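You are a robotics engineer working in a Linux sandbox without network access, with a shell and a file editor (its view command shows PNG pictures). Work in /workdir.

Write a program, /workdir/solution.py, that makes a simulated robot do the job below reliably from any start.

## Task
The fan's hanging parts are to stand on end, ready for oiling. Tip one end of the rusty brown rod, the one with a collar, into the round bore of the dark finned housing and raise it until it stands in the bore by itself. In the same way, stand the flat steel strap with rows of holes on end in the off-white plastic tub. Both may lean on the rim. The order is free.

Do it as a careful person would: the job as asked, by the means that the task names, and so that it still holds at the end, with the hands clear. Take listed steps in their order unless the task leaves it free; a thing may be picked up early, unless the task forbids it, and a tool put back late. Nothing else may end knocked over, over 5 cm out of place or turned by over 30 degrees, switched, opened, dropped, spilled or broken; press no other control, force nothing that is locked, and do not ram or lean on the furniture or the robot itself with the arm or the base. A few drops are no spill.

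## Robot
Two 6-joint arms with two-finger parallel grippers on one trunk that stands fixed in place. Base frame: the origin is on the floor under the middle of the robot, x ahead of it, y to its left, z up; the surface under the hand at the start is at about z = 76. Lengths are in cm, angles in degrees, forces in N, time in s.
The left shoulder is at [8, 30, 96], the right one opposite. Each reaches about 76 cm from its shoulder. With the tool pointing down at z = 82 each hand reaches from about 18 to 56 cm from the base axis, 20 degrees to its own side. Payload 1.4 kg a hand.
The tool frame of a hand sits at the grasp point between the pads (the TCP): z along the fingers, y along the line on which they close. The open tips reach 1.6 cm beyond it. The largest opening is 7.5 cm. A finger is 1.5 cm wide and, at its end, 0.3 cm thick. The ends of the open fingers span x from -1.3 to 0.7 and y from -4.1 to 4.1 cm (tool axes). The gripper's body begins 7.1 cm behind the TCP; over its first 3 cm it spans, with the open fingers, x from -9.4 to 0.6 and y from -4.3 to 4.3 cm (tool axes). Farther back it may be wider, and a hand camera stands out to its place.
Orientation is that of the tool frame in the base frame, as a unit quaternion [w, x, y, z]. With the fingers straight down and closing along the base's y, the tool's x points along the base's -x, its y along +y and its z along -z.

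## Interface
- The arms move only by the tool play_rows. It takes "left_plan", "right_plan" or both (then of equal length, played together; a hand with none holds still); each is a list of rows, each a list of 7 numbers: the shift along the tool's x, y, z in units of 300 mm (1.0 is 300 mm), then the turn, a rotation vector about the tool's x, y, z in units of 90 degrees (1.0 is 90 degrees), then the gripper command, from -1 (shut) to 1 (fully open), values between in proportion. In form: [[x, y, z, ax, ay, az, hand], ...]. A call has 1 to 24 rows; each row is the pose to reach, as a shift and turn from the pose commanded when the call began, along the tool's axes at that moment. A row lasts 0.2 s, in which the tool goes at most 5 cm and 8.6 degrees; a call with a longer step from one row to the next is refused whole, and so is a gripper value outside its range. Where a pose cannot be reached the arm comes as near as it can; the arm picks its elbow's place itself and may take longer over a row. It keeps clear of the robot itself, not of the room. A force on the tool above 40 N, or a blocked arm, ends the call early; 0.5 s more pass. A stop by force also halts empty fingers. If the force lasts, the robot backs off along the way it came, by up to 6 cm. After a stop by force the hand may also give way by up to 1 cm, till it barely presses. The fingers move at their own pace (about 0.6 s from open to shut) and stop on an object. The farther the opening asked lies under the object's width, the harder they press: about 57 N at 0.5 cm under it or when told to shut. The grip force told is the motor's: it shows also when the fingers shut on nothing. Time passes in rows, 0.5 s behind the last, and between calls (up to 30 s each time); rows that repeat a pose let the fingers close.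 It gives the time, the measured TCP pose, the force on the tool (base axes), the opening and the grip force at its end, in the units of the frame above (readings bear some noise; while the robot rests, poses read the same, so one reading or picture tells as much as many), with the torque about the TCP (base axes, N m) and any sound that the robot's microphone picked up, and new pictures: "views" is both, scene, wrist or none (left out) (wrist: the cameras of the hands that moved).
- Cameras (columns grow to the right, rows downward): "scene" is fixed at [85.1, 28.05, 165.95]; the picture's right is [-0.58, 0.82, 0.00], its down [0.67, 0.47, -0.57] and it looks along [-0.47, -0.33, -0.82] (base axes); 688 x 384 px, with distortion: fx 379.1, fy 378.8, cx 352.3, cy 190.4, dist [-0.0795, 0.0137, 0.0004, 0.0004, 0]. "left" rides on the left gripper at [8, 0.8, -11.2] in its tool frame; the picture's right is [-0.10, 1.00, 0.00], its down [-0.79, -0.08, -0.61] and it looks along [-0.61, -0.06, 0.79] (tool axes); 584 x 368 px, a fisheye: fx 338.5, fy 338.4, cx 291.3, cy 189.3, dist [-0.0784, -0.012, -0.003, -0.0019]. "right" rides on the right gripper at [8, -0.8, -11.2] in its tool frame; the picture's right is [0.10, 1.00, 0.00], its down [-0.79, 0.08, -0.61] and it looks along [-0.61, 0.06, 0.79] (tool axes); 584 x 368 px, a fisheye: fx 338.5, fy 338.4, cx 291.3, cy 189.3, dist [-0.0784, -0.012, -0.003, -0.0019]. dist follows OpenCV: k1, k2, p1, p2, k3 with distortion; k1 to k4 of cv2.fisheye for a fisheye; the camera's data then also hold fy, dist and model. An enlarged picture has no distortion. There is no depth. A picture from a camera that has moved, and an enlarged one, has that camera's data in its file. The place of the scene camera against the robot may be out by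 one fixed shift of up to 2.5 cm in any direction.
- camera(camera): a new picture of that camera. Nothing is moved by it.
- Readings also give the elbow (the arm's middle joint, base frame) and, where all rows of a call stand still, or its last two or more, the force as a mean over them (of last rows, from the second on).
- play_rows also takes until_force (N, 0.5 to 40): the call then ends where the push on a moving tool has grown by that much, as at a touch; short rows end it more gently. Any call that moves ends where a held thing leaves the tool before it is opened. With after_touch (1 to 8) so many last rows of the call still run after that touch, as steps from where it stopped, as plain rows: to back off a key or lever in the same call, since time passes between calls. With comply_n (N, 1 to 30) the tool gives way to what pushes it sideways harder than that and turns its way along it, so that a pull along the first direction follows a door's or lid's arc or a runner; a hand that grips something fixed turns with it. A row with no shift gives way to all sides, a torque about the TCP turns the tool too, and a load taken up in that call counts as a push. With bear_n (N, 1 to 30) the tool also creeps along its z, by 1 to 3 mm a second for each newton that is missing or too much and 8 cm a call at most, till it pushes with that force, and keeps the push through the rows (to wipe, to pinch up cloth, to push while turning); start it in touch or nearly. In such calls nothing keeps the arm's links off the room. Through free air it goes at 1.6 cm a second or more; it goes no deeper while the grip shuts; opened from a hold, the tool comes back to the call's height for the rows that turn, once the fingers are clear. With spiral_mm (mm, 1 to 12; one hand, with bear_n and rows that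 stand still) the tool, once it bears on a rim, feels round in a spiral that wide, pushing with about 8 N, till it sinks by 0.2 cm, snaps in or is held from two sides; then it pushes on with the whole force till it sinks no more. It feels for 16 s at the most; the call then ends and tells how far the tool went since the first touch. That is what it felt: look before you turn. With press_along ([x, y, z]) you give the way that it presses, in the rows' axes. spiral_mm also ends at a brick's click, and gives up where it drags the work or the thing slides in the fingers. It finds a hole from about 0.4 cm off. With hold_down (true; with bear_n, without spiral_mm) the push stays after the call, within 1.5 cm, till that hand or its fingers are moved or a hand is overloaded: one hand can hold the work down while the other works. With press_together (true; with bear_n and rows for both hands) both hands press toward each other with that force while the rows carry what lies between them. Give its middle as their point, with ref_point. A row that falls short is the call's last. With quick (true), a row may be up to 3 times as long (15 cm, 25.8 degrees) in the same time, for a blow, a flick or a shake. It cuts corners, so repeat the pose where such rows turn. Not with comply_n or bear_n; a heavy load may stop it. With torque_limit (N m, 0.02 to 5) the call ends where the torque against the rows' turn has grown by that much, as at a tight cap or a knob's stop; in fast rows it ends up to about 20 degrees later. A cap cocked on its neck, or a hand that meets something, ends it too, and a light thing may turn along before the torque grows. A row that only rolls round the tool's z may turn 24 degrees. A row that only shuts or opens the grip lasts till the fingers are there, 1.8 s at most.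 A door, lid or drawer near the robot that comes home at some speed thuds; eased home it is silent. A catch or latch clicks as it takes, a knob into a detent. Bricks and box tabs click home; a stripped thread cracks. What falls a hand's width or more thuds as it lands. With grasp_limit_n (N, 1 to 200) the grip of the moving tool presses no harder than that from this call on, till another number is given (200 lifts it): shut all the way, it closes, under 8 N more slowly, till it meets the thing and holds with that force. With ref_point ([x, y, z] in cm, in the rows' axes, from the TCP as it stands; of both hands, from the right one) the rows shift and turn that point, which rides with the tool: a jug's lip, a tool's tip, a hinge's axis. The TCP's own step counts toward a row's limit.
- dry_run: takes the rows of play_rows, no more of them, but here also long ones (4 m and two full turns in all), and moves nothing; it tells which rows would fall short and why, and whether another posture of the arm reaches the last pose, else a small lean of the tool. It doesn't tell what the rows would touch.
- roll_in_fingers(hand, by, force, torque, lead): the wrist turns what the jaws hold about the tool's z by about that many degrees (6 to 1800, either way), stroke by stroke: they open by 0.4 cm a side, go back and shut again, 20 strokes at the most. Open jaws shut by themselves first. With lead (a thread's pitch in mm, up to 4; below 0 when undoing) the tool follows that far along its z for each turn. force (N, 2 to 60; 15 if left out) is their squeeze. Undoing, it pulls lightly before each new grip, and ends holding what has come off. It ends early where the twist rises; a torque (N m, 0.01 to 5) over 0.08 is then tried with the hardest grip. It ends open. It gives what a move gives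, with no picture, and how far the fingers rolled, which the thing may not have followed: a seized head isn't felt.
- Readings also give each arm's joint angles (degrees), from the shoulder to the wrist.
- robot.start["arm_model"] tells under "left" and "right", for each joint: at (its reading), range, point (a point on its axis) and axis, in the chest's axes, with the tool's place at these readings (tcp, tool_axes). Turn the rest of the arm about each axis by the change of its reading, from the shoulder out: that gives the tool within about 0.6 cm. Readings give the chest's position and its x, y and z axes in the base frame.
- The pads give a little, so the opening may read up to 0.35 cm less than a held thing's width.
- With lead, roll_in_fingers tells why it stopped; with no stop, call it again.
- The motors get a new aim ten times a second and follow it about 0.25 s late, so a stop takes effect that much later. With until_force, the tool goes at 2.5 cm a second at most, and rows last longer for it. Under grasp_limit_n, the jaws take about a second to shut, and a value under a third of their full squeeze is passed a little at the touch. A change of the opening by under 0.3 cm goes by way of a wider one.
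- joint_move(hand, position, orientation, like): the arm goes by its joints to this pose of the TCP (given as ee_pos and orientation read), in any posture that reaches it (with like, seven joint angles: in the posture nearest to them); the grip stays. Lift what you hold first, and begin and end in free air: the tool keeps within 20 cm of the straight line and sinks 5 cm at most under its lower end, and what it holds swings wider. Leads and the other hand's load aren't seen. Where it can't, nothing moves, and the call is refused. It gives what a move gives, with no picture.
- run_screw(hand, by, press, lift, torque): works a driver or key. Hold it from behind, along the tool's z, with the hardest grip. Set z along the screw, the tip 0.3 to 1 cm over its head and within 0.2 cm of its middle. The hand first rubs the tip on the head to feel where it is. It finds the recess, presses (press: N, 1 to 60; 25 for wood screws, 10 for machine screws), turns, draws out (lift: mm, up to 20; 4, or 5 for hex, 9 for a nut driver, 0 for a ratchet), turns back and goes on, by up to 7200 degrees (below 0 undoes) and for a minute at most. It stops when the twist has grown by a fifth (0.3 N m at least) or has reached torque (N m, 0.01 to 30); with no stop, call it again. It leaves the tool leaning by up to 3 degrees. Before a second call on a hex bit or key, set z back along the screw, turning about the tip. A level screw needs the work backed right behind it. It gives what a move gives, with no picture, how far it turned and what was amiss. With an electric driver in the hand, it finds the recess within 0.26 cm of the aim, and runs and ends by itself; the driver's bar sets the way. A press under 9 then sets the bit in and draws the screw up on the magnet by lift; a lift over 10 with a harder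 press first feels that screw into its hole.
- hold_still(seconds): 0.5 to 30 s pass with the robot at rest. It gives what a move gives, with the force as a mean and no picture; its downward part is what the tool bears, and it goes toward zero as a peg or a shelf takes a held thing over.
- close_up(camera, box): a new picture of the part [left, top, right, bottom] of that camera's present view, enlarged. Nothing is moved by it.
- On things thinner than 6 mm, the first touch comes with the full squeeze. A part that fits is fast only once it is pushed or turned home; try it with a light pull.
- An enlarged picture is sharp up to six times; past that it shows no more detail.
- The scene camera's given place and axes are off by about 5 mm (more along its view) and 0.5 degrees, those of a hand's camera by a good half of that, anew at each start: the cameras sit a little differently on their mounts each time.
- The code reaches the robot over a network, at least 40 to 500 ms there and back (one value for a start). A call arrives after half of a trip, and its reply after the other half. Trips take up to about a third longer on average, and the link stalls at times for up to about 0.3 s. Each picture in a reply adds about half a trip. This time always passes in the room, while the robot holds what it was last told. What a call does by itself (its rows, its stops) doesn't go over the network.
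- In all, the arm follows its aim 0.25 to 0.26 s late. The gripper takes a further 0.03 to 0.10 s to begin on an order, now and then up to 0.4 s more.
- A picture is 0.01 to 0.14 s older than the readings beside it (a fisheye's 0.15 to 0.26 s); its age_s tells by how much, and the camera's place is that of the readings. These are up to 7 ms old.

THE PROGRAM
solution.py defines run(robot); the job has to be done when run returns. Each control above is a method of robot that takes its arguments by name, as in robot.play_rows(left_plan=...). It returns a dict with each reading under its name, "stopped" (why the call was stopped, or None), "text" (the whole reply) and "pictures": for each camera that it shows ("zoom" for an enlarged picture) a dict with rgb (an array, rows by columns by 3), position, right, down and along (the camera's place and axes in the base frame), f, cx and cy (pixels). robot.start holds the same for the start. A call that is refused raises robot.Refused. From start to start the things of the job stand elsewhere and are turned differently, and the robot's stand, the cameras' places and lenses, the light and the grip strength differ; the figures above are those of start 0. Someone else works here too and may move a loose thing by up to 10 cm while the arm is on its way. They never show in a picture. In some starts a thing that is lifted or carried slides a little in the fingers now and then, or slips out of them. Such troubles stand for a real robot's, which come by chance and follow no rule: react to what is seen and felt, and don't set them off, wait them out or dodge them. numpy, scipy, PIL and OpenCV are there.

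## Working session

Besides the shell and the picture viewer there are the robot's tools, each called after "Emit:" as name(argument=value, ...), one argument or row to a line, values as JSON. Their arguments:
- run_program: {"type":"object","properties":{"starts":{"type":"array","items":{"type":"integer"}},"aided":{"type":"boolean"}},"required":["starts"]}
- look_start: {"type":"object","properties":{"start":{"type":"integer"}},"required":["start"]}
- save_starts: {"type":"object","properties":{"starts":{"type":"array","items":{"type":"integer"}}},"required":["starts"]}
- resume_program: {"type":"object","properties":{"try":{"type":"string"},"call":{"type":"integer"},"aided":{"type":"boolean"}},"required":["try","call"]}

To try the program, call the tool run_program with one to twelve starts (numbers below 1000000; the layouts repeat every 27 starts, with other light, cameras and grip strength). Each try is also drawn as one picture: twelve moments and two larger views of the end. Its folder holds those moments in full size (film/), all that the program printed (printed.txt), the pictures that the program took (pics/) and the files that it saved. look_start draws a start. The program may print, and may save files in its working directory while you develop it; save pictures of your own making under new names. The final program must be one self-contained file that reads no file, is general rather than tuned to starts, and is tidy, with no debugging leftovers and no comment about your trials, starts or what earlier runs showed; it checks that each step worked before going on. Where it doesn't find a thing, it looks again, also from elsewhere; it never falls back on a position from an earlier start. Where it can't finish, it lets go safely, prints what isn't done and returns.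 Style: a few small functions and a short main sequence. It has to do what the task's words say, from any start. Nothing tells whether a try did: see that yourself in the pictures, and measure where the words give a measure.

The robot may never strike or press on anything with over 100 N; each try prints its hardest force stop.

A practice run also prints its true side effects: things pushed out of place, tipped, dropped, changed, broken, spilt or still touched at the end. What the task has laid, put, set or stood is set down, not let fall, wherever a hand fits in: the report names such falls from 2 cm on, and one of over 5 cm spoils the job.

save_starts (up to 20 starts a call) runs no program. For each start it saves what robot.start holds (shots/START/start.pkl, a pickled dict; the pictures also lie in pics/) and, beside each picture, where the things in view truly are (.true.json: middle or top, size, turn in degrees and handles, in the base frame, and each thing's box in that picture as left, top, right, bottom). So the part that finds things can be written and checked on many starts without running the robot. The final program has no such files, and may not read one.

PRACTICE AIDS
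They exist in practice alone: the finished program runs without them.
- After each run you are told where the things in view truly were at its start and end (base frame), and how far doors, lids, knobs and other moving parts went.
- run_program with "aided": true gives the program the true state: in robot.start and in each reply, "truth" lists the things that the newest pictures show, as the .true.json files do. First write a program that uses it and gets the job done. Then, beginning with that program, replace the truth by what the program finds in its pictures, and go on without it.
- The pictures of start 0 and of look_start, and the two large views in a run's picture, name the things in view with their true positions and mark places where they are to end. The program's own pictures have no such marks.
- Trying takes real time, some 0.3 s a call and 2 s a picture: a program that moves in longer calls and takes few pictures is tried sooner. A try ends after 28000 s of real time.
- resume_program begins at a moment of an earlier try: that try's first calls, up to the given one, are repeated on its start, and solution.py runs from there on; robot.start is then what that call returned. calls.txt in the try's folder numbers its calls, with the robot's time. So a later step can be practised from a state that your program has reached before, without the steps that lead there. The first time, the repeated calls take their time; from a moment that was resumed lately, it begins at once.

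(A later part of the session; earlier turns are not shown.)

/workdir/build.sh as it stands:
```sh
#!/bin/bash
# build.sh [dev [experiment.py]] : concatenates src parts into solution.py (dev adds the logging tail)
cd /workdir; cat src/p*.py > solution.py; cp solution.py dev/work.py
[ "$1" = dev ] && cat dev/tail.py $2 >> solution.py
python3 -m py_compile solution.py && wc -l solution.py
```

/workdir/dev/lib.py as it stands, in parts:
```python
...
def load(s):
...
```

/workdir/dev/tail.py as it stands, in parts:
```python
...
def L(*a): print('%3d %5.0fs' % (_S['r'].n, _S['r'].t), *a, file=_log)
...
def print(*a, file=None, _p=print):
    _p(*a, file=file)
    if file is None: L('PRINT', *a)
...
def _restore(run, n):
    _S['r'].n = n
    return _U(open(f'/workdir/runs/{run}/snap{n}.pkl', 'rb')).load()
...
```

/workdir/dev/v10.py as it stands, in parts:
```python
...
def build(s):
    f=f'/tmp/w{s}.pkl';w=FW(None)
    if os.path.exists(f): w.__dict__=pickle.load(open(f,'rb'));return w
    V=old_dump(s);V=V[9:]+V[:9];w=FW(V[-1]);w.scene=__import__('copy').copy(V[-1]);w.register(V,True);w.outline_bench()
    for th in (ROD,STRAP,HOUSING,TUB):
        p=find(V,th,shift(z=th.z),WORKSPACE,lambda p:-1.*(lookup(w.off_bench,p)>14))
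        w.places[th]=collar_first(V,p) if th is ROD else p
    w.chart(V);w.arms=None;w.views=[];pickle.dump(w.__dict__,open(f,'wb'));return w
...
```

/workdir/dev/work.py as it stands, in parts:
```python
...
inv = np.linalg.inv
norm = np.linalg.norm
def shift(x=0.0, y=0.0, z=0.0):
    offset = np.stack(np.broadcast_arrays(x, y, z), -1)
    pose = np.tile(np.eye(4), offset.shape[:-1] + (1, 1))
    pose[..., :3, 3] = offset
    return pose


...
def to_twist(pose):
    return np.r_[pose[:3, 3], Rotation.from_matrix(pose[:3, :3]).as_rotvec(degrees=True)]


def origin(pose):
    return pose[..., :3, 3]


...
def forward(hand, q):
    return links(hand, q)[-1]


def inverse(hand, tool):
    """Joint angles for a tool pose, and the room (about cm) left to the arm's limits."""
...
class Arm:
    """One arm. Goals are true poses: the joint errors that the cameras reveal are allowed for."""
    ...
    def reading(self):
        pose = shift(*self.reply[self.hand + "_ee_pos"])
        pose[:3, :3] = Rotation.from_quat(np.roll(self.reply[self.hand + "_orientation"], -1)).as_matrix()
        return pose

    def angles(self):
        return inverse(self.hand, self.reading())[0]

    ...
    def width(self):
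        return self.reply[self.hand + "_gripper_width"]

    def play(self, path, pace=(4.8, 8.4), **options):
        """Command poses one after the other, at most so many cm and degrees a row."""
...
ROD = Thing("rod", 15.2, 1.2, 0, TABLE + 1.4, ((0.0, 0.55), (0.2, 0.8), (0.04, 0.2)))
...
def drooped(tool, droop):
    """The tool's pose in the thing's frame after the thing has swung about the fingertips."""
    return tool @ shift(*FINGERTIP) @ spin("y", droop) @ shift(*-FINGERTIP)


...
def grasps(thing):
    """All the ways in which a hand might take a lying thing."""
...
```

Emit:
resume_program(
  try="014_start4",
  call=59,
  aided=true,
)

```text
start 4: the program ran to its end; ended at 206 s after 36 calls; force stops 0; side effects: down rod is still touched; picture: runs/015_start4/film.png
truly, at the start (base frame, cm): short rusty down-rod middle [32.8, -25.1, 77.5], turned -69.0 degrees; slotted strap middle [51.4, 21.4, 76.2], turned -178.0 degrees; plastic tub middle [49.8, -32.2, 80.3], turned -65.0 degrees; grey fan top cover middle [50.8, 42.2, 83.3], turned 130.0 degrees; grey fan stator middle [50.8, 42.2, 85.3], turned 130.0 degrees; grey fan bottom cover middle [50.8, 42.2, 79.4], turned 130.0 degrees; notebook middle [54.0, 45.9, 76.8], turned 50.0 degrees; combination pliers middle [60.1, 36.4, 76.7], turned -144.0 degrees; parts tray middle [50.0, -10.0, 77.2], turned 90.0 degrees; combination pliers handle middle [62.0, 35.7, 76.7], turned to 0.0 degrees (shut 0.0, open 32.0); hexagonal pot middle [69.3, 26.5, 78.0], turned 96.0 degrees; short screwdriver middle [67.4, 35.2, 77.0], turned -128.0 degrees; pin punch middle [66.0, 45.0, 76.4], turned -137.0 degrees; rewound fan stator middle [60.0, -55.0, 83.7], turned 160.0 degrees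; thin screwdriver middle [67.1, 17.6, 76.6], turned -143.0 degrees; rewound fan bottom cover middle [60.0, -55.0, 77.8], turned 160.0 degrees
truly, at the end (base frame, cm): short rusty down-rod middle [71.9, -1.9, 101.2], turned -132.0 degrees; slotted strap middle [51.4, 21.4, 76.2], turned -178.0 degrees; plastic tub middle [49.8, -32.2, 80.3], turned -65.0 degrees; finned motor housing middle [79.2, 1.5, 82.7], turned 90.0 degrees; slot insulating paper middle [70.0, -11.2, 76.0]; leather wallet middle [72.8, -21.2, 77.4], turned 76.0 degrees; parts tray middle [50.0, -10.0, 77.2], turned 90.0 degrees; thin screwdriver middle [67.1, 17.6, 76.6], turned -143.0 degrees; hexagonal pot middle [69.3, 26.5, 78.0], turned 96.0 degrees; old fan top cover middle [85.3, 26.8, 81.7], turned 90.0 degrees; old fan stator middle [85.3, 26.8, 83.7], turned 90.0 degrees
truly, parts that move: combination pliers handle turns from 0 (shut) to 32 (open) degrees: 0 at the start, 0 to 0 on the way, 0 at the end; tare key slides from 0 (shut) to 2 (open) mm: -0 at the start, -0 to -0 on the way, -0 at the end
```

```bash
cd /workdir; cut -c1-300 runs/015_start4/log.txt
```

```text
  0     0s PLAN rod cost 5.4 r turn0 off7 side-0 pitch0 STAND droop0 face-146 lean0 entry20 (4s)
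  0     0s [[-10.1 -15.8  76.5  48.5  -0.2 -42.9]
 [-10.  -12.   59.4  29.4   5.4 -27.3]
 [ 19.8  44.8  67.9 -43.3  13.8  -5.1]] 5.648658698706534
  2   164s [ -8.8   8.7 108.9  50.7  -2.3 -58.2] [-1.1  0.9  2.1 -1.7 -0.7  1.2] r w 2.33 g 52 F [ 0.5  0.6 -6.4] lag [-0.6 -0.8 -1.4] [ 1.6 -0.1 -0.1] | load [ 35.2 -26.3  89.7] hd 113 tilt 7 TRUE [ 36.6 -27.2  86. ] yaw -71.0 tilt 34 z [76.3, 95.8]
  4   166s [ -9.    3.8 102.4  50.3  -1.9 -55.2] [-1.4  0.9  2.5 -0.5 -0.4  1.6] r w 2.33 g 52 F [-1.7  1.6 -6.9] lag [-1.1 -0.9 -1.9] [ 3.   0.9 -0.4] | load [ 37.8 -27.2  94.6] hd 114 tilt 12 TRUE [ 39.9 -28.4  90.9] yaw -75.0 tilt 43 z [79.7, 102.2]
  6   169s [ -9.3  -1.1  96.   49.8  -1.5 -52.1] [-1.6  0.8  3.   0.4 -0.1  1.8] r w 2.33 g 52 F [ 1.3  0.2 -4.4] lag [-1.2 -1.  -2.5] [ 3.9  1.9 -0.5] | load [ 39.5 -28.  100.2] hd 115 tilt 19 TRUE [ 42.2 -29.2  96.8] yaw -80.0 tilt 53 z [84.7, 109.0]
  8   171s [ -9.6  -6.   89.5  49.4  -1.1 -49. ] [-2.1  0.4  3.2  1.7  0.7  1.5] r w 2.33 g 52 F [ 1.9  0.4 -4.2] lag [-1.3 -1.  -2.9] [ 4.5  3.  -0.1] | load [ 40.2 -28.5 106.4] hd 114 tilt 26 TRUE [ 43.4 -29.8 103.5] yaw -88.0 tilt 62 z [90.7, 116.2]
 10   174s [ -9.8 -10.9  83.   49.   -0.6 -46. ] [-2.7  0.5  3.1  3.2  1.5  1.6] r w 2.33 g 52 F [ 0.6  0.8 -7. ] lag [-1.1 -1.2 -3.5] [ 5.4  4.3 -0.1] | load [ 39.7 -29.  112.6] hd 112 tilt 33 TRUE [ 43.3 -30.4 110.2] yaw -98.0 tilt 73 z [97.1, 123.3]
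 12   176s [-10.1 -15.8  76.5  48.5  -0.2 -42.9] [-3.9  0.3  3.4  4.   3.2  1.1] r w 2.33 g 52 F [ 0.9  0.5 -7.2] lag [-0.7 -1.4 -4. ] [5.5 5.4 0.6] | load [ 38.1 -29.3 118.9] hd 107 tilt 40 TRUE [ 42.1 -30.6 117.3] yaw -110.0 tilt 84 z [104.3, 130.3]
 14   179s [-10.1 -15.2  73.6  45.3   0.7 -40.3] [-4.4 -0.2  3.2  5.4  3.8  1. ] r w 2.33 g 52 F [-1.1  1.  -6.9] lag [-1.  -1.4 -4.2] [5.6 6.3 0.7] | load [ 38.5 -29.5 121.1] hd 106 tilt 43 TRUE [ 42.5 -30.8 119.8] yaw -114.0 tilt 89 z [106.8, 132.8]
 16   181s [-10.1 -14.5  70.8  42.2   1.7 -37.7] [-4.5 -0.3  3.5  5.4  3.9  0.7] r w 2.32 g 52 F [-0.4  0.3 -3.9] lag [-0.7 -1.6 -4.3] [5.5 6.4 0.8] | load [ 39.4 -29.9 123.4] hd 103 tilt 48 TRUE [ 43.5 -31.1 122.3] yaw -120.0 tilt 96 z [109.0, 135.5]
 18   183s [-10.  -13.9  67.9  39.    2.6 -35.1] [-4.6 -0.3  3.6  5.8  4.2  0.3] r w 2.32 g 52 F [-2.   0.8 -7.5] lag [-0.4 -1.6 -4.6] [5.5 7.2 1. ] | load [ 40.  -30.1 125.6] hd 101 tilt 52 TRUE [ 44.3 -31.3 124.8] yaw -126.0 tilt 102 z [111.5, 138.2]
 20   185s [-10.  -13.3  65.1  35.8   3.5 -32.5] [-4.9 -0.3  3.4  6.3  4.7 -0.5] r w 2.32 g 52 F [ -3.1   2.1 -12.6] lag [-0.2 -1.6 -4.7] [5.2 7.7 1.7] | load [ 40.5 -30.3 128.2] hd 96 tilt 55 TRUE [ 44.8 -31.3 127.7] yaw -131.0 tilt 107 z [114.4, 141.0]
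 22   187s [-10.  -12.7  62.2  32.6   4.5 -29.9] [-5.5 -0.2  3.6  6.5  5.  -1.2] r w 2.32 g 52 F [-1.5  2.3 -8.3] lag [ 0.2 -2.  -5. ] [5.4 8.2 2.2] | load [ 41.  -30.7 130.5] hd 90 tilt 58 TRUE [ 45.3 -31.7 130.3] yaw -138.0 tilt 112 z [117.0, 143.6]
 24   189s [-10.  -12.   59.4  29.4   5.4 -27.3] [-6.  -0.3  3.8  6.2  5.7 -2. ] r w 2.32 g 52 F [-0.9  1.  -9.3] lag [ 0.6 -2.1 -5. ] [4.9 8.5 2.6] | load [ 41.3 -31.  133.1] hd 82 tilt 61 TRUE [ 45.2 -31.7 133.1] yaw -139.0 tilt 118 z [119.7, 146.4]
 26   192s [ -5.   -2.6  60.8  17.3   6.8 -23.6] [-4.1 -0.6  4.3  6.   3.7 -1.6] r w 2.19 g 52 F [-1.6 -0.8 -5.8] lag [ 0.6 -2.  -5.2] [4.3 8.6 2.4] | load [ 49.1 -28.9 130.6] hd 85 tilt 66 TRUE [ 51.8 -29.3 130.1] yaw -121.0 tilt 113 z [115.7, 144.5]
 28   195s [ -0.1   6.9  62.2   5.2   8.2 -19.9] [-2.6 -0.6  4.3  6.   2.  -1.1] r w 2.19 g 53 F [ -6.2   0.5 -13.2] lag [ 0.6 -1.6 -5.4] [3.9 8.9 2.2] | load [ 56.3 -25.2 126.9] hd 86 tilt 70 TRUE [ 58.6 -25.3 125.9] yaw -116.0 tilt 110 z [111.1, 140.7]
 30   197s [  4.9  16.4  63.6  -6.9   9.6 -16.2] [-1.9 -0.1  3.7  6.1  1.6 -1.5] r w 2.19 g 52 F [-3.1 -0.8 -7.2] lag [ 0.8 -1.3 -5.5] [3.1 9.1 2.8] | load [ 62.4 -20.3 122.1] hd 86 tilt 73 TRUE [ 64.2 -20.3 120.5] yaw -110.0 tilt 106 z [105.5, 135.5]
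 32   200s [  9.8  25.9  65.1 -19.1  11.  -12.5] [-1.4 -0.6  4.1  5.6  0.9 -1.1] r w 2.19 g 52 F [-6.  -1.9 -7.3] lag [ 0.4 -1.1 -5.1] [2.4 8.6 2.6] | load [ 66.7 -14.6 116.8] hd 79 tilt 76 TRUE [ 68.4 -14.6 114.8] yaw -114.0 tilt 106 z [99.7, 130.0]
 34   202s [ 14.8  35.3  66.5 -31.2  12.4  -8.8] [-1.  -0.3  3.7  6.3  0.6 -1.3] r w 2.19 g 52 F [-3.7 -1.4 -3.8] lag [ 0.4 -0.8 -5.4] [1.9 9.3 3.2] | load [ 69.4  -8.3 109.9] hd 72 tilt 79 TRUE [ 71.1  -8.2 107.9] yaw -119.0 tilt 105 z [92.7, 123.0]
 36   205s [ 19.8  44.8  67.9 -43.3  13.8  -5.1] [-0.7 -0.1  3.4  4.3  0.4 -1.3] r w 2.19 g 53 F [-2.4 -0.6 -3.2] lag [ 0.3 -0.6 -4.5] [1.1 7.3 2.9] | load [ 70.4  -1.9 103.8] hd 49 tilt 78 TRUE [ 71.9  -1.9 101.2] yaw -132.0 tilt 103 z [86.0, 116.4]
 36   205s END
```

```bash
cd /workdir; cat > dev/e1.py <<'E'
def _run(robot):
    a = Arm(robot, 'right'); a.opening = 0
    q1 = np.array([-10., -12., 59.4, 29.4, 5.4, -27.3]); a.aim = forward('right', q1)
    def show(tag): 
        t = to_twist(inv(a.aim) @ a.reading()); L(tag, inverse('right', a.aim)[0], a.angles() - inverse('right', a.aim)[0], 'lag %.1f cm %.1f deg' % (norm(t[:3]), norm(t[3:])), 'w', a.width())
    def restate(q):
        T = forward('right', q)
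        a.reply = robot.joint_move(hand='right', position=origin(T).tolist(), orientation=np.roll(Rotation.from_matrix(T[:3, :3]).as_quat(), 1).tolist())
        a.aim = T; show('restated')
    chance = np.random.default_rng(1)
    base = [np.array(x, float) for x in ([0, 0, 70, 30, 0, 0], [0, 20, 60, 15, 0, 0], [0, 30, 45, 10, 30, 0], [10, 40, 35, 5, -30, 20], [0, -10, 70, 30, 50, -40], [20, 10, 60, 20, -50, 30], [0, 45, 30, 5, 0, 0])]
    for n, q in enumerate(base * 2):
        for goal in (q + (0, 5, 15, 10, 0, 0), q):
            try:
                q0 = inverse('right', a.aim)[0]
                a.play(list(forward('right', np.linspace(q0, goal, 12 if n < 7 else 6)[1:])), pace=(3, 5) if n < 7 else (4.8, 8.4)); show('ok')
            except Trouble as e:
                a.aim = forward('right', goal); show('BLOCKED'); restate(goal)
E
./build.sh dev dev/e1.py
```

```text
1151 solution.py
```

Emit:
resume_program(
  try="015_start4",
  call=24,
)

```text
start 4: the program ran to its end; ended at 155 s after 31 calls; force stops 1, the hardest at 48 N; side effects: parts tray was pushed out of place; tub was pushed out of place; picture: runs/016_start4/film.png
truly, at the start (base frame, cm): short rusty down-rod middle [32.8, -25.1, 77.5], turned -69.0 degrees; slotted strap middle [51.4, 21.4, 76.2], turned -178.0 degrees; plastic tub middle [49.8, -32.2, 80.3], turned -65.0 degrees; grey fan top cover middle [50.8, 42.2, 83.3], turned 130.0 degrees; grey fan stator middle [50.8, 42.2, 85.3], turned 130.0 degrees; grey fan bottom cover middle [50.8, 42.2, 79.4], turned 130.0 degrees; notebook middle [54.0, 45.9, 76.8], turned 50.0 degrees; combination pliers middle [60.1, 36.4, 76.7], turned -144.0 degrees; parts tray middle [50.0, -10.0, 77.2], turned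 90.0 degrees; combination pliers handle middle [62.0, 35.7, 76.7], turned to 0.0 degrees (shut 0.0, open 32.0); hexagonal pot middle [69.3, 26.5, 78.0], turned 96.0 degrees; short screwdriver middle [67.4, 35.2, 77.0], turned -128.0 degrees; pin punch middle [66.0, 45.0, 76.4], turned -137.0 degrees; rewound fan stator middle [60.0, -55.0, 83.7], turned 160.0 degrees; thin screwdriver middle [67.1, 17.6, 76.6], turned -143.0 degrees; rewound fan bottom cover middle [60.0, -55.0, 77.8], turned 160.0 degrees
truly, at the end (base frame, cm): short rusty down-rod middle [32.8, -25.1, 77.5], turned -69.0 degrees; slotted strap middle [51.4, 21.4, 76.2], turned -178.0 degrees; plastic tub middle [50.1, -25.6, 80.3], turned -52.0 degrees
truly, parts that move: combination pliers handle turns from 0 (shut) to 32 (open) degrees: 0 at the start, 0 to 0 on the way, 0 at the end; tare key slides from 0 (shut) to 2 (open) mm: -0 at the start, -0 to -0 on the way, -0 at the end
```

```bash
cd /workdir; cut -c1-200 runs/016_start4/log.txt
```

```text
  1    70s TEXT right hand out of reach, approached as far as the arm can: row 14 (row 14: joint 6 at its end (1 is at the shoulder); short by 1.1 cm and 1.0 degrees)
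  1    70s ok [ 0.  5. 85. 40. -0. -0.] [  15.5   20.5    0.1   12.9   27.9 -117.5] lag 26.0 cm 119.6 deg w 0.02
  2    74s ok [ 0.  0. 70. 30. -0. -0.] [  0.4  22.3   7.4  47.9   2.7 -99. ] lag 30.8 cm 120.5 deg w 0.02
  3    77s TEXT right hand out of reach, approached as far as the arm can: row 10 (row 10: joint 6 at its end (1 is at the shoulder); short by 1.4 cm and 1.0 degrees)
  3    77s ok [ 0. 25. 75. 25. -0. -0.] [  17.7    9.4   16.6   15.7   20.3 -117.6] lag 31.6 cm 117.7 deg w 0.02
  4    80s ok [ 0. 20. 60. 15. -0.  0.] [  1.4   6.3  32.8  44.9  -5.6 -99.3] lag 40.6 cm 118.3 deg w 0.02
  5    83s ok [ 0. 35. 60. 20. 30. -0.] [  15.2   -1.2   45.5  -15.4  -30.5 -116.6] lag 26.9 cm 117.9 deg w 0.02
  6    86s ok [-0. 30. 45. 10. 30. -0.] [ -1.4  -7.9  63.9   8.  -46.8 -87.9] lag 43.8 cm 118.5 deg w 0.02
  7    92s ok [ 10.  45.  50.  15. -30.  20.] [   2.1   26.9  -17.3   71.    40.8 -104.5] lag 36.2 cm 115.5 deg w 0.02
  8    95s TEXT right hand out of reach, approached as far as the arm can: row 11 (row 11: joint 4 at its end (1 is at the shoulder); short by 1.0 cm and 2.0 degrees)
  8    95s ok [ 10.  40.  35.   5. -30.  20.] [ -10.2   17.3   20.6   82.7   15.7 -105.2] lag 50.3 cm 118.6 deg w 0.02
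  9    99s TEXT right hand out of reach, approached as far as the arm can: row 15 (row 15: joint 6 at its end (1 is at the shoulder); short by 1.1 cm and 3.0 degrees)
 10   100s TEXT right hand out of reach, approached as far as the arm can: row 1 (row 1: joint 6 at its end (1 is at the shoulder); short by 1.2 cm and 3.0 degrees)
 10   100s ok [  0.  -5.  85.  40.  50. -40.] [  1.1  26.8   6.3  -1.4 -47.7 -77.6] lag 30.6 cm 104.0 deg w 0.02
 11   103s ok [  0. -10.  70.  30.  50. -40.] [ -4.4  44.6 -21.9  29.  -61.  -49.2] lag 41.4 cm 103.2 deg w 0.02
 12   107s TEXT right hand out of reach, approached as far as the arm can: row 14 (row 14: joint 4 at its end (1 is at the shoulder); short by 0.5 cm and 2.0 degrees)
 13   108s TEXT right hand out of reach, approached as far as the arm can: row 1 (row 1: joint 4 at its end (1 is at the shoulder); short by 0.3 cm and 3.0 degrees)
 13   108s ok [ 20.  15.  75.  30. -50.  30.] [ -23.4   33.7  -23.7   57.6   29.9 -102. ] lag 26.5 cm 100.9 deg w 0.02
 14   110s TEXT right hand out of reach, approached as far as the arm can: row 4 (row 4: joint 4 at its end (1 is at the shoulder); short by 1.5 cm and 3.0 degrees)
 14   110s ok [ 20.  10.  60.  20. -50.  30.] [ -25.    32.9   -1.5   67.6   24.6 -105.8] lag 41.0 cm 98.9 deg w 0.02
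 15   114s STOPPED play_rows stopped in row 19 (right hand): the force on the tool passed its limit at 48 N (the readings are from after the stop); the commanded pose is now the measured one
 15   114s BLOCKED [ 0. 50. 45. 15.  0. -0.] [ -2.1   1.4  33.1  19.4 -19.7 -88.5] lag 31.3 cm 95.5 deg w 0.08
 16   116s restated [ 0. 50. 45. 15.  0. -0.] [-0.3  0.5  0.2 -0.1 -0.1 -0.1] lag 0.8 cm 0.8 deg w 0.0
 17   119s ok [ 0. 45. 30.  5.  0. -0.] [-0.3  0.3  0.5  0.3  0.1 -0. ] lag 0.9 cm 1.1 deg w 0.0
 18   122s ok [ 0.  5. 85. 40.  0. -0.] [-0.1  0.6 -0.1 -0.8  0.  -0. ] lag 0.4 cm 0.3 deg w 0.0
 19   124s ok [ 0. -0. 70. 30.  0. -0.] [ 0.1  0.6  0.5  0.4 -0.3 -0.1] lag 1.0 cm 1.5 deg w 0.0
 20   127s ok [ 0. 25. 75. 25.  0. -0.] [-0.  -0.5 -0.3  0.1 -0.1 -0.1] lag 0.6 cm 0.7 deg w 0.0
 21   129s ok [ 0. 20. 60. 15.  0. -0.] [-0.1  1.   0.   0.6  0.1 -0.1] lag 1.4 cm 1.7 deg w 0.0
 22   131s ok [ 0. 35. 60. 20. 30.  0.] [-0.2 -0.8  0.  -0.4 -0.3  0.1] lag 0.9 cm 1.3 deg w 0.0
 23   133s ok [ 0. 30. 45. 10. 30. -0.] [ 0.   0.8 -0.2  1.  -0.1  0. ] lag 1.1 cm 1.6 deg w 0.0
 24   136s ok [ 10.  45.  50.  15. -30.  20.] [-0.2 -0.3 -1.2  0.4  0.4 -0.4] lag 1.1 cm 1.5 deg w 0.0
 25   138s ok [ 10.  40.  35.   5. -30.  20.] [-0.4  1.2 -0.4  0.4  0.6  0. ] lag 1.3 cm 1.3 deg w 0.0
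 26   142s ok [  0.  -5.  85.  40.  50. -40.] [ 0.   0.1  0.3 -0.9 -0.3  0.1] lag 0.3 cm 0.7 deg w 0.0
 27   144s ok [  0. -10.  70.  30.  50. -40.] [-0.1  0.1  0.7  0.3  0.   0.4] lag 0.7 cm 1.0 deg w 0.0
 28   148s ok [ 20.  15.  75.  30. -50.  30.] [-0.1 -0.4 -0.6  0.7  0.4 -0.7] lag 0.5 cm 1.1 deg w 0.0
 29   150s ok [ 20.  10.  60.  20. -50.  30.] [-0.2  0.9 -0.2  0.6  0.3 -0. ] lag 0.9 cm 1.3 deg w 0.0
 30   153s ok [-0. 50. 45. 15.  0.  0.] [ 0.1 -0.5  0.2  0.2 -0.3  0.5] lag 0.4 cm 0.6 deg w 0.0
 31   155s ok [ 0. 45. 30.  5.  0. -0.] [ 0.1  1.1 -1.   0.8 -0.2  0.1] lag 0.9 cm 0.9 deg w 0.0
 31   155s END
```

```bash
cd /workdir; sed -n '58,62p;80,86p' runs/015_start4/calls.txt
```

```text
58 157.3 s play_rows
59 157.7 s camera
60 164.1 s play_rows
61 164.5 s camera
62 166.4 s play_rows
80 187.2 s play_rows
81 187.7 s camera
82 189.4 s play_rows
83 189.8 s camera
84 192.0 s play_rows
85 192.4 s camera
86 194.6 s play_rows
```

Emit:
resume_program(
  try="015_start4",
  call=83,
)

```text
start 4: the program ran to its end; ended at 285 s after 30 calls; force stops 0; side effects: tub tipped; tub was pushed out of place; down rod is still touched; picture: runs/017_start4/film.png
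truly, at the start (base frame, cm): short rusty down-rod middle [32.8, -25.1, 77.5], turned -69.0 degrees; slotted strap middle [51.4, 21.4, 76.2], turned -178.0 degrees; plastic tub middle [49.8, -32.2, 80.3], turned -65.0 degrees; grey fan top cover middle [50.8, 42.2, 83.3], turned 130.0 degrees; grey fan stator middle [50.8, 42.2, 85.3], turned 130.0 degrees; grey fan bottom cover middle [50.8, 42.2, 79.4], turned 130.0 degrees; notebook middle [54.0, 45.9, 76.8], turned 50.0 degrees; combination pliers middle [60.1, 36.4, 76.7], turned -144.0 degrees; parts tray middle [50.0, -10.0, 77.2], turned 90.0 degrees; combination pliers handle middle [62.0, 35.7, 76.7], turned to 0.0 degrees (shut 0.0, open 32.0); hexagonal pot middle [69.3, 26.5, 78.0], turned 96.0 degrees; short screwdriver middle [67.4, 35.2, 77.0], turned -128.0 degrees; pin punch middle [66.0, 45.0, 76.4], turned -137.0 degrees; rewound fan stator middle [60.0, -55.0, 83.7], turned 160.0 degrees; thin screwdriver middle [67.1, 17.6, 76.6], turned -143.0 degrees; rewound fan bottom cover middle [60.0, -55.0, 77.8], turned 160.0 degrees
truly, at the end (base frame, cm): short rusty down-rod middle [77.9, -30.6, 109.6], turned -174.0 degrees; slotted strap middle [51.4, 21.4, 76.2], turned -178.0 degrees; plastic tub middle [49.9, -30.5, 80.9], turned -78.0 degrees; burnt fan stator middle [81.0, -37.0, 83.7], turned 110.0 degrees; burnt fan bottom cover middle [81.0, -37.0, 77.8], turned 110.0 degrees; leather wallet middle [72.8, -21.2, 77.4], turned 76.0 degrees
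truly, parts that move: combination pliers handle turns from 0 (shut) to 32 (open) degrees: 0 at the start, 0 to 0 on the way, 0 at the end
```

```bash
cd /workdir; cut -c1-200 runs/017_start4/log.txt
```

```text
  1   195s ok [ 0.  5. 85. 40. -0. -0.] [-1.7 -0.6  2.3  2.5  2.1 -0.2] lag 2.4 cm 4.4 deg w 2.32
  2   199s ok [ 0.  0. 70. 30. -0. -0.] [-2.6  0.6  3.5  5.7  3.  -0.6] lag 5.5 cm 9.9 deg w 2.32
  3   202s ok [ 0. 25. 75. 25. -0. -0.] [-1.3  0.1  1.7  3.9  2.  -0.6] lag 3.1 cm 6.0 deg w 2.32
  4   205s ok [ 0. 20. 60. 15. -0.  0.] [-1.6  1.4  3.7  5.6  1.9 -1.2] lag 6.6 cm 10.8 deg w 2.32
  5   208s ok [ 0. 35. 60. 20. 30. -0.] [-1.2 -0.7  3.8  2.4  0.  -0.4] lag 3.3 cm 5.8 deg w 2.32
  6   211s ok [-0. 30. 45. 10. 30. -0.] [-1.3  1.2  4.5  4.   0.7 -1.3] lag 6.3 cm 10.4 deg w 2.32
  7   216s ok [ 10.  45.  50.  15. -30.  20.] [-1.  -0.8  3.   3.9  3.2 -2.6] lag 3.0 cm 5.9 deg w 2.32
  8   220s ok [ 10.  40.  35.   5. -30.  20.] [-1.3  0.3  5.5  5.6  1.7 -2.9] lag 6.8 cm 10.3 deg w 2.32
 10   227s ok [  0.  -5.  85.  40.  50. -40.] [-2.2 -0.2  2.1  1.1 -0.7  2.8] lag 2.3 cm 2.8 deg w 2.32
 11   230s ok [  0. -10.  70.  30.  50. -40.] [-3.9 -0.7  4.7  0.1  3.6 -0.4] lag 3.0 cm 4.5 deg w 2.32
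 13   238s ok [ 20.  15.  75.  30. -50.  30.] [-1.4 -1.4  2.5  2.8  5.2 -2.8] lag 2.1 cm 5.1 deg w 2.31
 14   241s ok [ 20.  10.  60.  20. -50.  30.] [-1.8 -0.2  3.7  5.3  4.  -3.5] lag 4.2 cm 7.1 deg w 2.31
 15   246s ok [ 0. 50. 45. 15. -0. -0.] [-0.5 -1.7  3.4  2.3  0.7 -0.7] lag 2.1 cm 4.1 deg w 2.23
 16   249s ok [ 0. 45. 30.  5.  0. -0.] [-1.   0.2  7.5  4.8  1.  -1.6] lag 8.6 cm 12.7 deg w 2.2
 17   252s ok [ 0.  5. 85. 40. -0. -0.] [-1.3  1.1  1.5  2.5  1.9 -0.2] lag 2.7 cm 5.3 deg w 2.2
 18   254s ok [ 0. -0. 70. 30.  0.  0.] [-2.   0.6  3.4  5.2  2.5 -0.7] lag 5.1 cm 9.3 deg w 2.2
 19   257s ok [ 0. 25. 75. 25.  0.  0.] [-1.2 -0.1  2.9  1.6  2.1 -0.5] lag 2.9 cm 4.8 deg w 2.2
 20   259s ok [ 0. 20. 60. 15. -0. -0.] [-1.5  1.2  3.6  4.8  1.8 -1.1] lag 6.1 cm 9.7 deg w 2.2
 21   261s ok [ 0. 35. 60. 20. 30.  0.] [-1.2 -0.7  3.6  2.2  0.2 -0.6] lag 3.1 cm 5.6 deg w 2.2
 22   263s ok [ 0. 30. 45. 10. 30. -0.] [-1.4  0.4  5.4  3.4  0.6 -1.3] lag 6.0 cm 9.9 deg w 2.2
 23   266s ok [ 10.  45.  50.  15. -30.  20.] [-1.1 -1.3  3.5  3.9  3.4 -2.8] lag 3.0 cm 6.0 deg w 2.2
 24   268s ok [ 10.  40.  35.   5. -30.  20.] [-1.3 -0.2  6.2  4.7  2.4 -2.9] lag 6.5 cm 9.7 deg w 2.2
 25   272s ok [  0.  -5.  85.  40.  50. -40.] [-2.   0.1  1.5  1.3 -0.8  2.9] lag 2.1 cm 2.7 deg w 2.2
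 26   274s ok [  0. -10.  70.  30.  50. -40.] [-3.3 -0.8  4.3 -0.4  2.8 -0.2] lag 2.5 cm 3.3 deg w 2.2
 27   278s ok [ 20.  15.  75.  30. -50.  30.] [-1.1 -1.   2.4  2.4  4.7 -3.3] lag 2.1 cm 4.8 deg w 2.2
 28   280s ok [ 20.  10.  60.  20. -50.  30.] [-1.3  0.2  2.6  5.2  3.1 -3.7] lag 3.7 cm 6.2 deg w 2.2
 29   283s ok [-0. 50. 45. 15.  0.  0.] [-0.4 -0.3  3.3  3.4  1.3 -0.9] lag 3.8 cm 6.6 deg w 2.2
 30   285s ok [ 0. 45. 30.  5.  0. -0.] [-1.2 -0.   6.9  4.9  1.4 -1.9] lag 7.8 cm 11.9 deg w 2.2
 30   285s END
```

```bash
cd /workdir; cat > dev/e1.py <<'E'
def _run(robot):
    L(robot.start['text'])
    r = robot.camera(camera='scene')
E
./build.sh dev dev/e1.py
```

```text
1136 solution.py
```

Emit:
resume_program(
  try="014_start4",
  call=61,
)

```text
start 4: the program ran to its end; ended at 172 s after 1 calls; force stops 0; side effects: down rod is still touched; picture: runs/018_start4/film.png
truly, at the start (base frame, cm): short rusty down-rod middle [32.8, -25.1, 77.5], turned -69.0 degrees; slotted strap middle [51.4, 21.4, 76.2], turned -178.0 degrees; plastic tub middle [49.8, -32.2, 80.3], turned -65.0 degrees; grey fan top cover middle [50.8, 42.2, 83.3], turned 130.0 degrees; grey fan stator middle [50.8, 42.2, 85.3], turned 130.0 degrees; grey fan bottom cover middle [50.8, 42.2, 79.4], turned 130.0 degrees; notebook middle [54.0, 45.9, 76.8], turned 50.0 degrees; combination pliers middle [60.1, 36.4, 76.7], turned -144.0 degrees; parts tray middle [50.0, -10.0, 77.2], turned 90.0 degrees; combination pliers handle middle [62.0, 35.7, 76.7], turned to 0.0 degrees (shut 0.0, open 32.0); hexagonal pot middle [69.3, 26.5, 78.0], turned 96.0 degrees; short screwdriver middle [67.4, 35.2, 77.0], turned -128.0 degrees; pin punch middle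 [66.0, 45.0, 76.4], turned -137.0 degrees; rewound fan stator middle [60.0, -55.0, 83.7], turned 160.0 degrees; thin screwdriver middle [67.1, 17.6, 76.6], turned -143.0 degrees; rewound fan bottom cover middle [60.0, -55.0, 77.8], turned 160.0 degrees
truly, at the end (base frame, cm): short rusty down-rod middle [71.7, -12.4, 108.5], turned -135.0 degrees; slotted strap middle [51.4, 21.4, 76.2], turned -178.0 degrees; plastic tub middle [49.8, -32.2, 80.3], turned -65.0 degrees; finned motor housing middle [79.2, 1.5, 82.7], turned 90.0 degrees; leather wallet middle [72.8, -21.2, 77.4], turned 76.0 degrees; slot insulating paper middle [70.0, -11.2, 76.0]; parts tray middle [50.0, -10.0, 77.2], turned 90.0 degrees; burnt fan stator middle [81.0, -37.0, 83.7], turned 110.0 degrees; burnt fan bottom cover middle [81.0, -37.0, 77.8], turned 110.0 degrees
truly, parts that move: combination pliers handle turns from 0 (shut) to 32 (open) degrees: 0 at the start, 0 to 0 on the way, 0 at the end
```

Emit:
resume_program(
  try="014_start0",
  call=98,
)

```text
start 0: the program ran to its end; ended at 287 s after 1 calls; force stops 0; side effects: down rod is still touched; picture: runs/019_start0/film.png
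truly, at the start (base frame, cm): short rusty down-rod middle [19.7, -5.8, 77.5], turned -103.0 degrees; bore of the finned housing top [77.0, 1.5, 75.9], turned 90.0 degrees; slotted strap middle [40.5, 18.0, 76.2], turned 23.0 degrees; plastic tub middle [50.7, -31.4, 80.3], turned -108.0 degrees; grey fan top cover middle [50.8, 42.2, 83.3], turned 130.0 degrees; grey fan stator middle [50.8, 42.2, 85.3], turned 130.0 degrees; grey fan bottom cover middle [50.8, 42.2, 79.4], turned 130.0 degrees; notebook middle [54.0, 45.9, 76.8], turned 50.0 degrees; combination pliers middle [60.1, 36.4, 76.7], turned -144.0 degrees; parts tray middle [50.0, -10.0, 77.2], turned 90.0 degrees; combination pliers handle middle [62.0, 35.7, 76.7], turned to 0.0 degrees (shut 0.0, open 32.0); hexagonal pot middle [69.3, 26.5, 78.0], turned 96.0 degrees; short screwdriver middle [67.4, 35.2, 77.0], turned -128.0 degrees; pin punch middle [66.0, 45.0, 76.4], turned -137.0 degrees; rewound fan stator middle [60.0, -55.0, 83.7], turned 160.0 degrees; rewound fan bottom cover middle [60.0, -55.0, 77.8], turned 160.0 degrees
truly, at the end (base frame, cm): short rusty down-rod middle [69.0, 8.2, 92.9], turned 29.0 degrees; bore of the finned housing top [77.0, 1.5, 75.9], turned 90.0 degrees; slotted strap middle [40.5, 18.0, 76.2], turned 23.0 degrees; plastic tub middle [50.7, -31.4, 80.3], turned -108.0 degrees; finned motor housing middle [79.2, 1.5, 82.7], turned 90.0 degrees; thin screwdriver middle [67.1, 17.6, 76.6], turned -143.0 degrees; hexagonal pot middle [69.3, 26.5, 78.0], turned 96.0 degrees; old fan top cover middle [85.3, 26.8, 81.7], turned 90.0 degrees; slot insulating paper middle [70.0, -11.2, 76.0]; old fan bottom cover middle [85.3, 26.8, 77.8], turned 90.0 degrees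; combination pliers handle middle [62.0, 35.7, 76.7], turned to 0.0 degrees (shut 0.0, open 32.0); short screwdriver middle [67.4, 35.2, 77.0], turned -128.0 degrees; parts tray middle [50.0, -10.0, 77.2], turned 90.0 degrees; combination pliers middle [60.1, 36.4, 76.7], turned -144.0 degrees; leather wallet middle [72.8, -21.2, 77.4], turned 76.0 degrees; grey fan top cover middle [50.8, 42.2, 83.3], turned 130.0 degrees
truly, parts that move: combination pliers handle turns from 0 (shut) to 32 (open) degrees: 0 at the start, 0 to 0 on the way, 0 at the end; tare key slides from 0 (shut) to 2 (open) mm: -0 at the start, -0 to -0 on the way, -0 at the end
```

```bash
cd /workdir; cut -c1-400 runs/018_start4/log.txt runs/019_start0/log.txt | grep -v 'chest\|^$'; ls runs/019_start0/pics
```

```text
  0     0s t: 170.8
left_ee_pos: [7.87, 52.6, 103.58]
left_orientation: [0.038, -0.674, 0.737, 0.039]
left_contact_force: [-0.5, 0.3, -0.6]
left_moment: [0.03, 0.02, 0.01]
left_gripper_width: 0.39
left_grasp_force: 0.0
left_joint angles: [-85.0, -4.6, 0.0, 95.5, 82.9, 90.4, -0.1]
left_elbow: [5.98, 29.98, 122.56]
right_ee_pos: [68.55, -14.55, 115.92]
right_orientation: [0.671, -0.058, 0.713, 0.193]
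right_contact_force: [1.2, 0.1, -2.6]
right_moment: [-0.05, 0.0, 0.01]
right_gripper_width: 2.33
right_grasp_force: 52.3
right_joint angles: [10.5, 31.3, 0.0, 67.3, -7.2, 79.8, 11.1]
right_elbow: [21.48, -27.12, 118.52]
right joints allow a turn about the tool's z of: [100.0, -120.0]
stops so far: 1
stopped in row 24 (right hand): the arm was blocked; the commanded pose is now the measured one
  1     0s END
  0     0s t: 286.3
left_ee_pos: [70.53, 9.48, 100.41]
left_orientation: [0.608, 0.044, 0.766, -0.206]
left_contact_force: [0.6, -0.8, -2.5]
left_moment: [0.0, -0.21, -0.08]
left_gripper_width: 2.2
left_grasp_force: 57.0
left_joint angles: [15.1, 44.5, 0.0, 73.1, -17.3, 83.1, 14.2]
left_elbow: [25.59, 24.63, 114.78]
right_ee_pos: [8.12, -52.72, 103.93]
right_orientation: [0.046, 0.639, 0.767, -0.041]
right_contact_force: [0.4, -0.5, -0.7]
right_moment: [0.0, 0.01, 0.02]
right_gripper_width: 5.4
right_grasp_force: 0.1
right_joint angles: [-84.1, -5.0, 0.0, 95.0, 82.9, 89.7, -4.5]
right_elbow: [5.94, -29.54, 122.18]
left joints allow a turn about the tool's z of: [130.0, -100.0]
stops so far: 2
stopped in row 4 (left hand): the arm was blocked; the commanded pose is now the measured one
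  1     0s END
126_scene.json
126_scene.png
```

```bash
cd /workdir; cat > dev/e1.py <<'E'
def _run(robot):
    a = Arm(robot, 'right'); a.opening = 0
    def restate(T):
        a.reply = robot.joint_move(hand='right', position=origin(T).tolist(), orientation=np.roll(Rotation.from_matrix(T[:3, :3]).as_quat(), 1).tolist())
        a.aim = T
    restate(shift(z=2) @ a.reading())
    data = []
    def show(tag): 
        t = to_twist(inv(a.aim) @ a.reading()); q = inverse('right', a.aim)[0]
        L(tag, q, a.angles() - q, 'lag %.1f cm %.1f deg' % (norm(t[:3]), norm(t[3:])), 'w', a.width()); data.append((q, a.angles()))
    def to(q, speed):
        q0 = inverse('right', a.aim)[0]
        try: a.play(list(forward('right', np.linspace(q0, q, int(np.abs(q - q0).max() / speed) + 2)[1:]))); show('ok %.0f' % speed)
        except Trouble as e: L('BLOCKED', speed, a.angles()); restate(forward('right', a.angles() - (0, 0, 8, 10, 0, 0)))
    to(np.array([-10., -12, 65, 40, 0, -30]), 2)
    chance = np.random.default_rng(1); n = 0
    while n < 22:
        q = chance.uniform([-20, -20, 30, -50, -50, -60], [20, 50, 100, 70, 50, 60]); T = forward('right', q)
        if T[2, 3] < 122 or not 70 < q[1:4].sum() < 150: continue
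        to(q, 2); n += 1
    _pk.dump(data, open('sag.pkl', 'wb'))
    for speed in (2, 3, 4, 5, 6):
        to(np.array([-10., -12, 59, 29, 5, -27]), 2)
        to(np.array([15., 38, 55, -28, 12, -8]), speed)
E
./build.sh dev dev/e1.py
```

```text
1157 solution.py
```

Emit:
resume_program(
  try="014_start4",
  call=59,
)

```text
start 4: the program ran to its end; ended at 397 s after 58 calls; force stops 0; side effects: down rod is still touched; picture: runs/020_start4/film.png
truly, at the start (base frame, cm): short rusty down-rod middle [32.8, -25.1, 77.5], turned -69.0 degrees; slotted strap middle [51.4, 21.4, 76.2], turned -178.0 degrees; plastic tub middle [49.8, -32.2, 80.3], turned -65.0 degrees; grey fan top cover middle [50.8, 42.2, 83.3], turned 130.0 degrees; grey fan stator middle [50.8, 42.2, 85.3], turned 130.0 degrees; grey fan bottom cover middle [50.8, 42.2, 79.4], turned 130.0 degrees; notebook middle [54.0, 45.9, 76.8], turned 50.0 degrees; combination pliers middle [60.1, 36.4, 76.7], turned -144.0 degrees; parts tray middle [50.0, -10.0, 77.2], turned 90.0 degrees; combination pliers handle middle [62.0, 35.7, 76.7], turned to 0.0 degrees (shut 0.0, open 32.0); hexagonal pot middle [69.3, 26.5, 78.0], turned 96.0 degrees; short screwdriver middle [67.4, 35.2, 77.0], turned -128.0 degrees; pin punch middle [66.0, 45.0, 76.4], turned -137.0 degrees; rewound fan stator middle [60.0, -55.0, 83.7], turned 160.0 degrees; thin screwdriver middle [67.1, 17.6, 76.6], turned -143.0 degrees; rewound fan bottom cover middle [60.0, -55.0, 77.8], turned 160.0 degrees
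truly, at the end (base frame, cm): short rusty down-rod middle [73.4, -6.4, 110.4], turned -136.0 degrees; slotted strap middle [51.4, 21.4, 76.2], turned -178.0 degrees; plastic tub middle [49.8, -32.2, 80.3], turned -65.0 degrees; finned motor housing middle [79.2, 1.5, 82.7], turned 90.0 degrees; slot insulating paper middle [70.0, -11.2, 76.0]; leather wallet middle [72.8, -21.2, 77.4], turned 76.0 degrees
truly, parts that move: combination pliers handle turns from 0 (shut) to 32 (open) degrees: 0 at the start, 0 to 0 on the way, 0 at the end
```

```bash
cd /workdir; cut -c1-200 runs/020_start4/log.txt
```

```text
  3   166s ok 2 [-10. -12.  65.  40.  -0. -30.] [-0.1  1.6  2.   6.6 -0.3  1.1] lag 5.1 cm 10.2 deg w 2.33
  5   176s ok 2 [  0.6 -11.9  73.6  43.2  11.3  50.1] [-0.3  1.1  1.2  5.7  0.2 -2.3] lag 3.9 cm 8.8 deg w 2.33
  6   180s ok 2 [ 3.7 -1.8 88.8 11.1  1.1 30.4] [-0.5  1.1  0.9  7.1  1.2 -0.9] lag 4.5 cm 9.2 deg w 2.33
  8   188s ok 2 [ -9.  -19.5  75.2  36.4  33.6 -26.2] [ 0.2  1.5  1.3  5.1 -1.3  1.7] lag 3.6 cm 7.2 deg w 2.33
 10   197s ok 2 [ 18.6   8.1  50.7  51.6 -37.6  28. ] [-0.2  0.9  1.5  3.8  2.4 -2.1] lag 2.9 cm 5.7 deg w 2.33
 11   201s ok 2 [-12.5   7.5  46.2  50.9 -11.   57. ] [ 0.1  1.7  1.5  5.4  1.3 -2.7] lag 4.5 cm 8.7 deg w 2.33
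 13   210s ok 2 [  5.   28.6  66.5 -12.9 -10.4  52.9] [-0.1  1.4  1.1  7.9  0.4 -2.1] lag 5.7 cm 10.1 deg w 2.35
 15   219s ok 2 [  9.9  11.   44.6  58.6 -48.3 -23.6] [-0.   2.   1.1  4.   1.8 -0.1] lag 3.3 cm 7.3 deg w 2.35
 17   229s ok 2 [-18.6  -6.9  77.2  18.5 -34.1  54.2] [ 0.   1.9  0.8  5.5  0.8 -3. ] lag 4.0 cm 7.0 deg w 2.34
 20   242s ok 2 [-13.8  15.7  40.1  36.1 -22.4 -43.9] [-0.4  0.6  2.9  6.2  0.5  2.1] lag 5.2 cm 10.6 deg w 2.31
 21   247s ok 2 [ -8.5 -13.2  81.9  28.1  10.7 -55.9] [-0.4  1.6  1.4  6.3 -1.   2.5] lag 4.8 cm 9.4 deg w 2.31
 22   253s ok 2 [ 13.  -15.7  36.5  65.6  25.3 -19.5] [-0.6  0.5  1.5  5.1 -0.1  0.9] lag 2.9 cm 6.8 deg w 2.21
 23   257s ok 2 [-14.7   7.1  53.7  54.9  -8.1 -50.2] [ 0.   1.   0.9  5.5 -0.7  2.1] lag 3.5 cm 8.0 deg w 2.21
 26   270s ok 2 [ 5.3 23.1 32.2 46.9 28.7 49.8] [-0.2  1.4  2.2  5.7 -0.5 -2.1] lag 5.0 cm 10.5 deg w 2.21
 27   275s ok 2 [ 4.8 -2.5 58.  63.6 14.9 10.2] [-0.   1.8  0.5  3.7  0.   0.4] lag 2.5 cm 6.0 deg w 2.21
 29   282s ok 2 [-12.1  -3.   64.6  12.7  -2.1   4.9] [ 0.3  1.5  1.4  8.3  0.  -0.2] lag 6.0 cm 11.3 deg w 2.21
 31   290s ok 2 [-13.   14.   56.3  24.8  -0.2 -55.6] [ 0.2  1.   1.9  5.8 -0.7  2.8] lag 4.9 cm 9.2 deg w 2.21
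 33   300s ok 2 [-13.6  10.9  60.8  25.9 -11.9  21.1] [ 0.1  2.4  1.4  5.5  1.  -1.7] lag 5.3 cm 9.1 deg w 2.21
 34   304s ok 2 [-11.8   4.7  68.    1.3 -37.7  55.9] [-0.3  2.1  1.   5.7  0.2 -3. ] lag 4.7 cm 7.3 deg w 2.21
 37   318s ok 2 [-12.1  13.4  57.   23.7 -25.  -47.9] [0.1 1.3 2.  6.2 0.2 2.5] lag 5.3 cm 10.8 deg w 2.21
 38   324s STOPPED play_rows stopped in row 24 (right hand): the arm was blocked; the commanded pose is now the measured one
 38   324s BLOCKED 2 [ -5.2   9.7  95.6  -9.4   7.1 -48.7]
 41   333s ok 2 [  7.3  10.8  59.1  35.  -19.2   1.6] [-0.1  1.4  1.9  4.3  0.7 -0.8] lag 4.1 cm 7.4 deg w 2.21
 43   340s ok 2 [-16.6   1.9  47.9  39.5 -14.1 -49.5] [ 0.2  1.4  2.4  6.7 -0.2  2.8] lag 5.7 cm 11.5 deg w 2.21
 44   343s ok 2 [-10. -12.  59.  29.   5. -27.] [ 0.2  1.5  1.4  7.8 -0.6  1.3] lag 5.4 cm 10.7 deg w 2.21
 46   351s ok 2 [ 15.  38.  55. -28.  12.  -8.] [-0.2  1.3  2.7  8.3  0.1  0.1] lag 7.4 cm 12.3 deg w 2.21
 48   359s ok 2 [-10. -12.  59.  29.   5. -27.] [-0.1  1.5  1.8  6.6  1.   1.9] lag 5.2 cm 9.9 deg w 2.21
 49   364s ok 3 [ 15.  38.  55. -28.  12.  -8.] [-0.3  1.9  2.2  8.6  0.   0. ] lag 7.8 cm 12.7 deg w 2.21
 51   371s ok 2 [-10. -12.  59.  29.   5. -27.] [ 0.6  1.5  1.6  6.5 -0.1  1.9] lag 5.0 cm 9.5 deg w 2.21
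 52   375s ok 4 [ 15.  38.  55. -28.  12.  -8.] [-0.2  1.7  2.8  8.2  0.  -0.1] lag 7.9 cm 12.7 deg w 2.21
 54   383s ok 2 [-10. -12.  59.  29.   5. -27.] [ 0.5  1.5  1.4  6.5 -0.   2. ] lag 5.0 cm 9.5 deg w 2.21
 55   386s ok 5 [ 15.  38.  55. -28.  12.  -8.] [ 0.1  0.9  3.6  7.9 -0.2  0.2] lag 7.5 cm 12.3 deg w 2.21
 57   394s ok 2 [-10. -12.  59.  29.   5. -27.] [0.3 1.7 1.3 6.  0.1 2. ] lag 4.8 cm 9.0 deg w 2.21
 58   397s ok 6 [ 15.  38.  55. -28.  12.  -8.] [ 0.1  1.3  2.7  8.  -0.2  0.3] lag 7.3 cm 12.0 deg w 2.21
 58   397s END
```

```bash
cd /workdir
cd dev; cat > s1.py <<'E'
from off import *
D=pickle.load(open('/workdir/runs/020_start4/sag.pkl','rb'))
g=[g for g in grasps(ROD) if g.offset==7 and g.hand=='right' and g.turned==0 and abs(g.tool[2,2]+1)<1e-6][0]
tool=drooped(g.tool,27)
Y=np.array([m-q for q,m in D]);X=[]
for q,m in D:
    h=(forward('right',m+np.eye(7,6,-1))@inv(tool)@shift(x=1.4))[:,2,3];X.append(-(h[1:]-h[0]))
X=np.array(X)
for j in range(1,6):
    k=X[:,j]@Y[:,j]/(X[:,j]@X[:,j]);print(j+1,'deg per (cm/deg): %.2f'%k,'resid %.2f'%np.std(Y[:,j]-k*X[:,j]),'max lever',np.abs(X[:,j]).max()*57.3)
for q in ([-5,8,93,-20,7,-48],[10.5,29,64,-15,10,-11]):
    h=(forward('right',np.array(q)+np.eye(7,6,-1))@inv(tool)@shift(x=1.4))[:,2,3];print(-(h[1:]-h[0])*57.3)
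E
python3 s1.py
cat > e1.py <<'E'
def _run(robot):
    a = Arm(robot, 'right')
    q0 = a.angles()
    for q in [[0, 50, e, 20, 0, 0] for e in (40, 30, 25, 20, 17, 15)] + [[0, 10, 70, 20, 0, 0][:k] + [v] + [0, 10, 70, 20, 0, 0][k + 1:] for k, vs in ((3, (86, 88, 89.5, -86, -88)), (4, (80, 86, 88, -88)), (5, (116, 118, 119.5))) for v in vs]:
        path = forward('right', np.linspace(q0, q, 13)[1:])
        rows = [[*to_twist(inv(a.aim) @ p) / np.repeat([30, 90], 3), 1] for p in path]
        L(q, robot.dry_run(right_plan=np.array(rows).tolist())['text'][:220].replace('\n', ' '))
E
cd ..; ./build.sh dev dev/e1.py
```

```text
2 deg per (cm/deg): 1.76 resid 0.53 max lever 64.2481622228232
3 deg per (cm/deg): 2.04 resid 0.54 max lever 50.88304168830864
4 deg per (cm/deg): 14.63 resid 0.67 max lever 28.920550266291254
5 deg per (cm/deg): 16.60 resid 0.33 max lever 7.256551207090859
6 deg per (cm/deg): 16.40 resid 0.32 max lever 10.004557829116239
[-0.   56.94 53.04 27.86  1.83  8.72]
[-0.   67.12 54.12 29.32  1.26  1.74]
1140 solution.py
```

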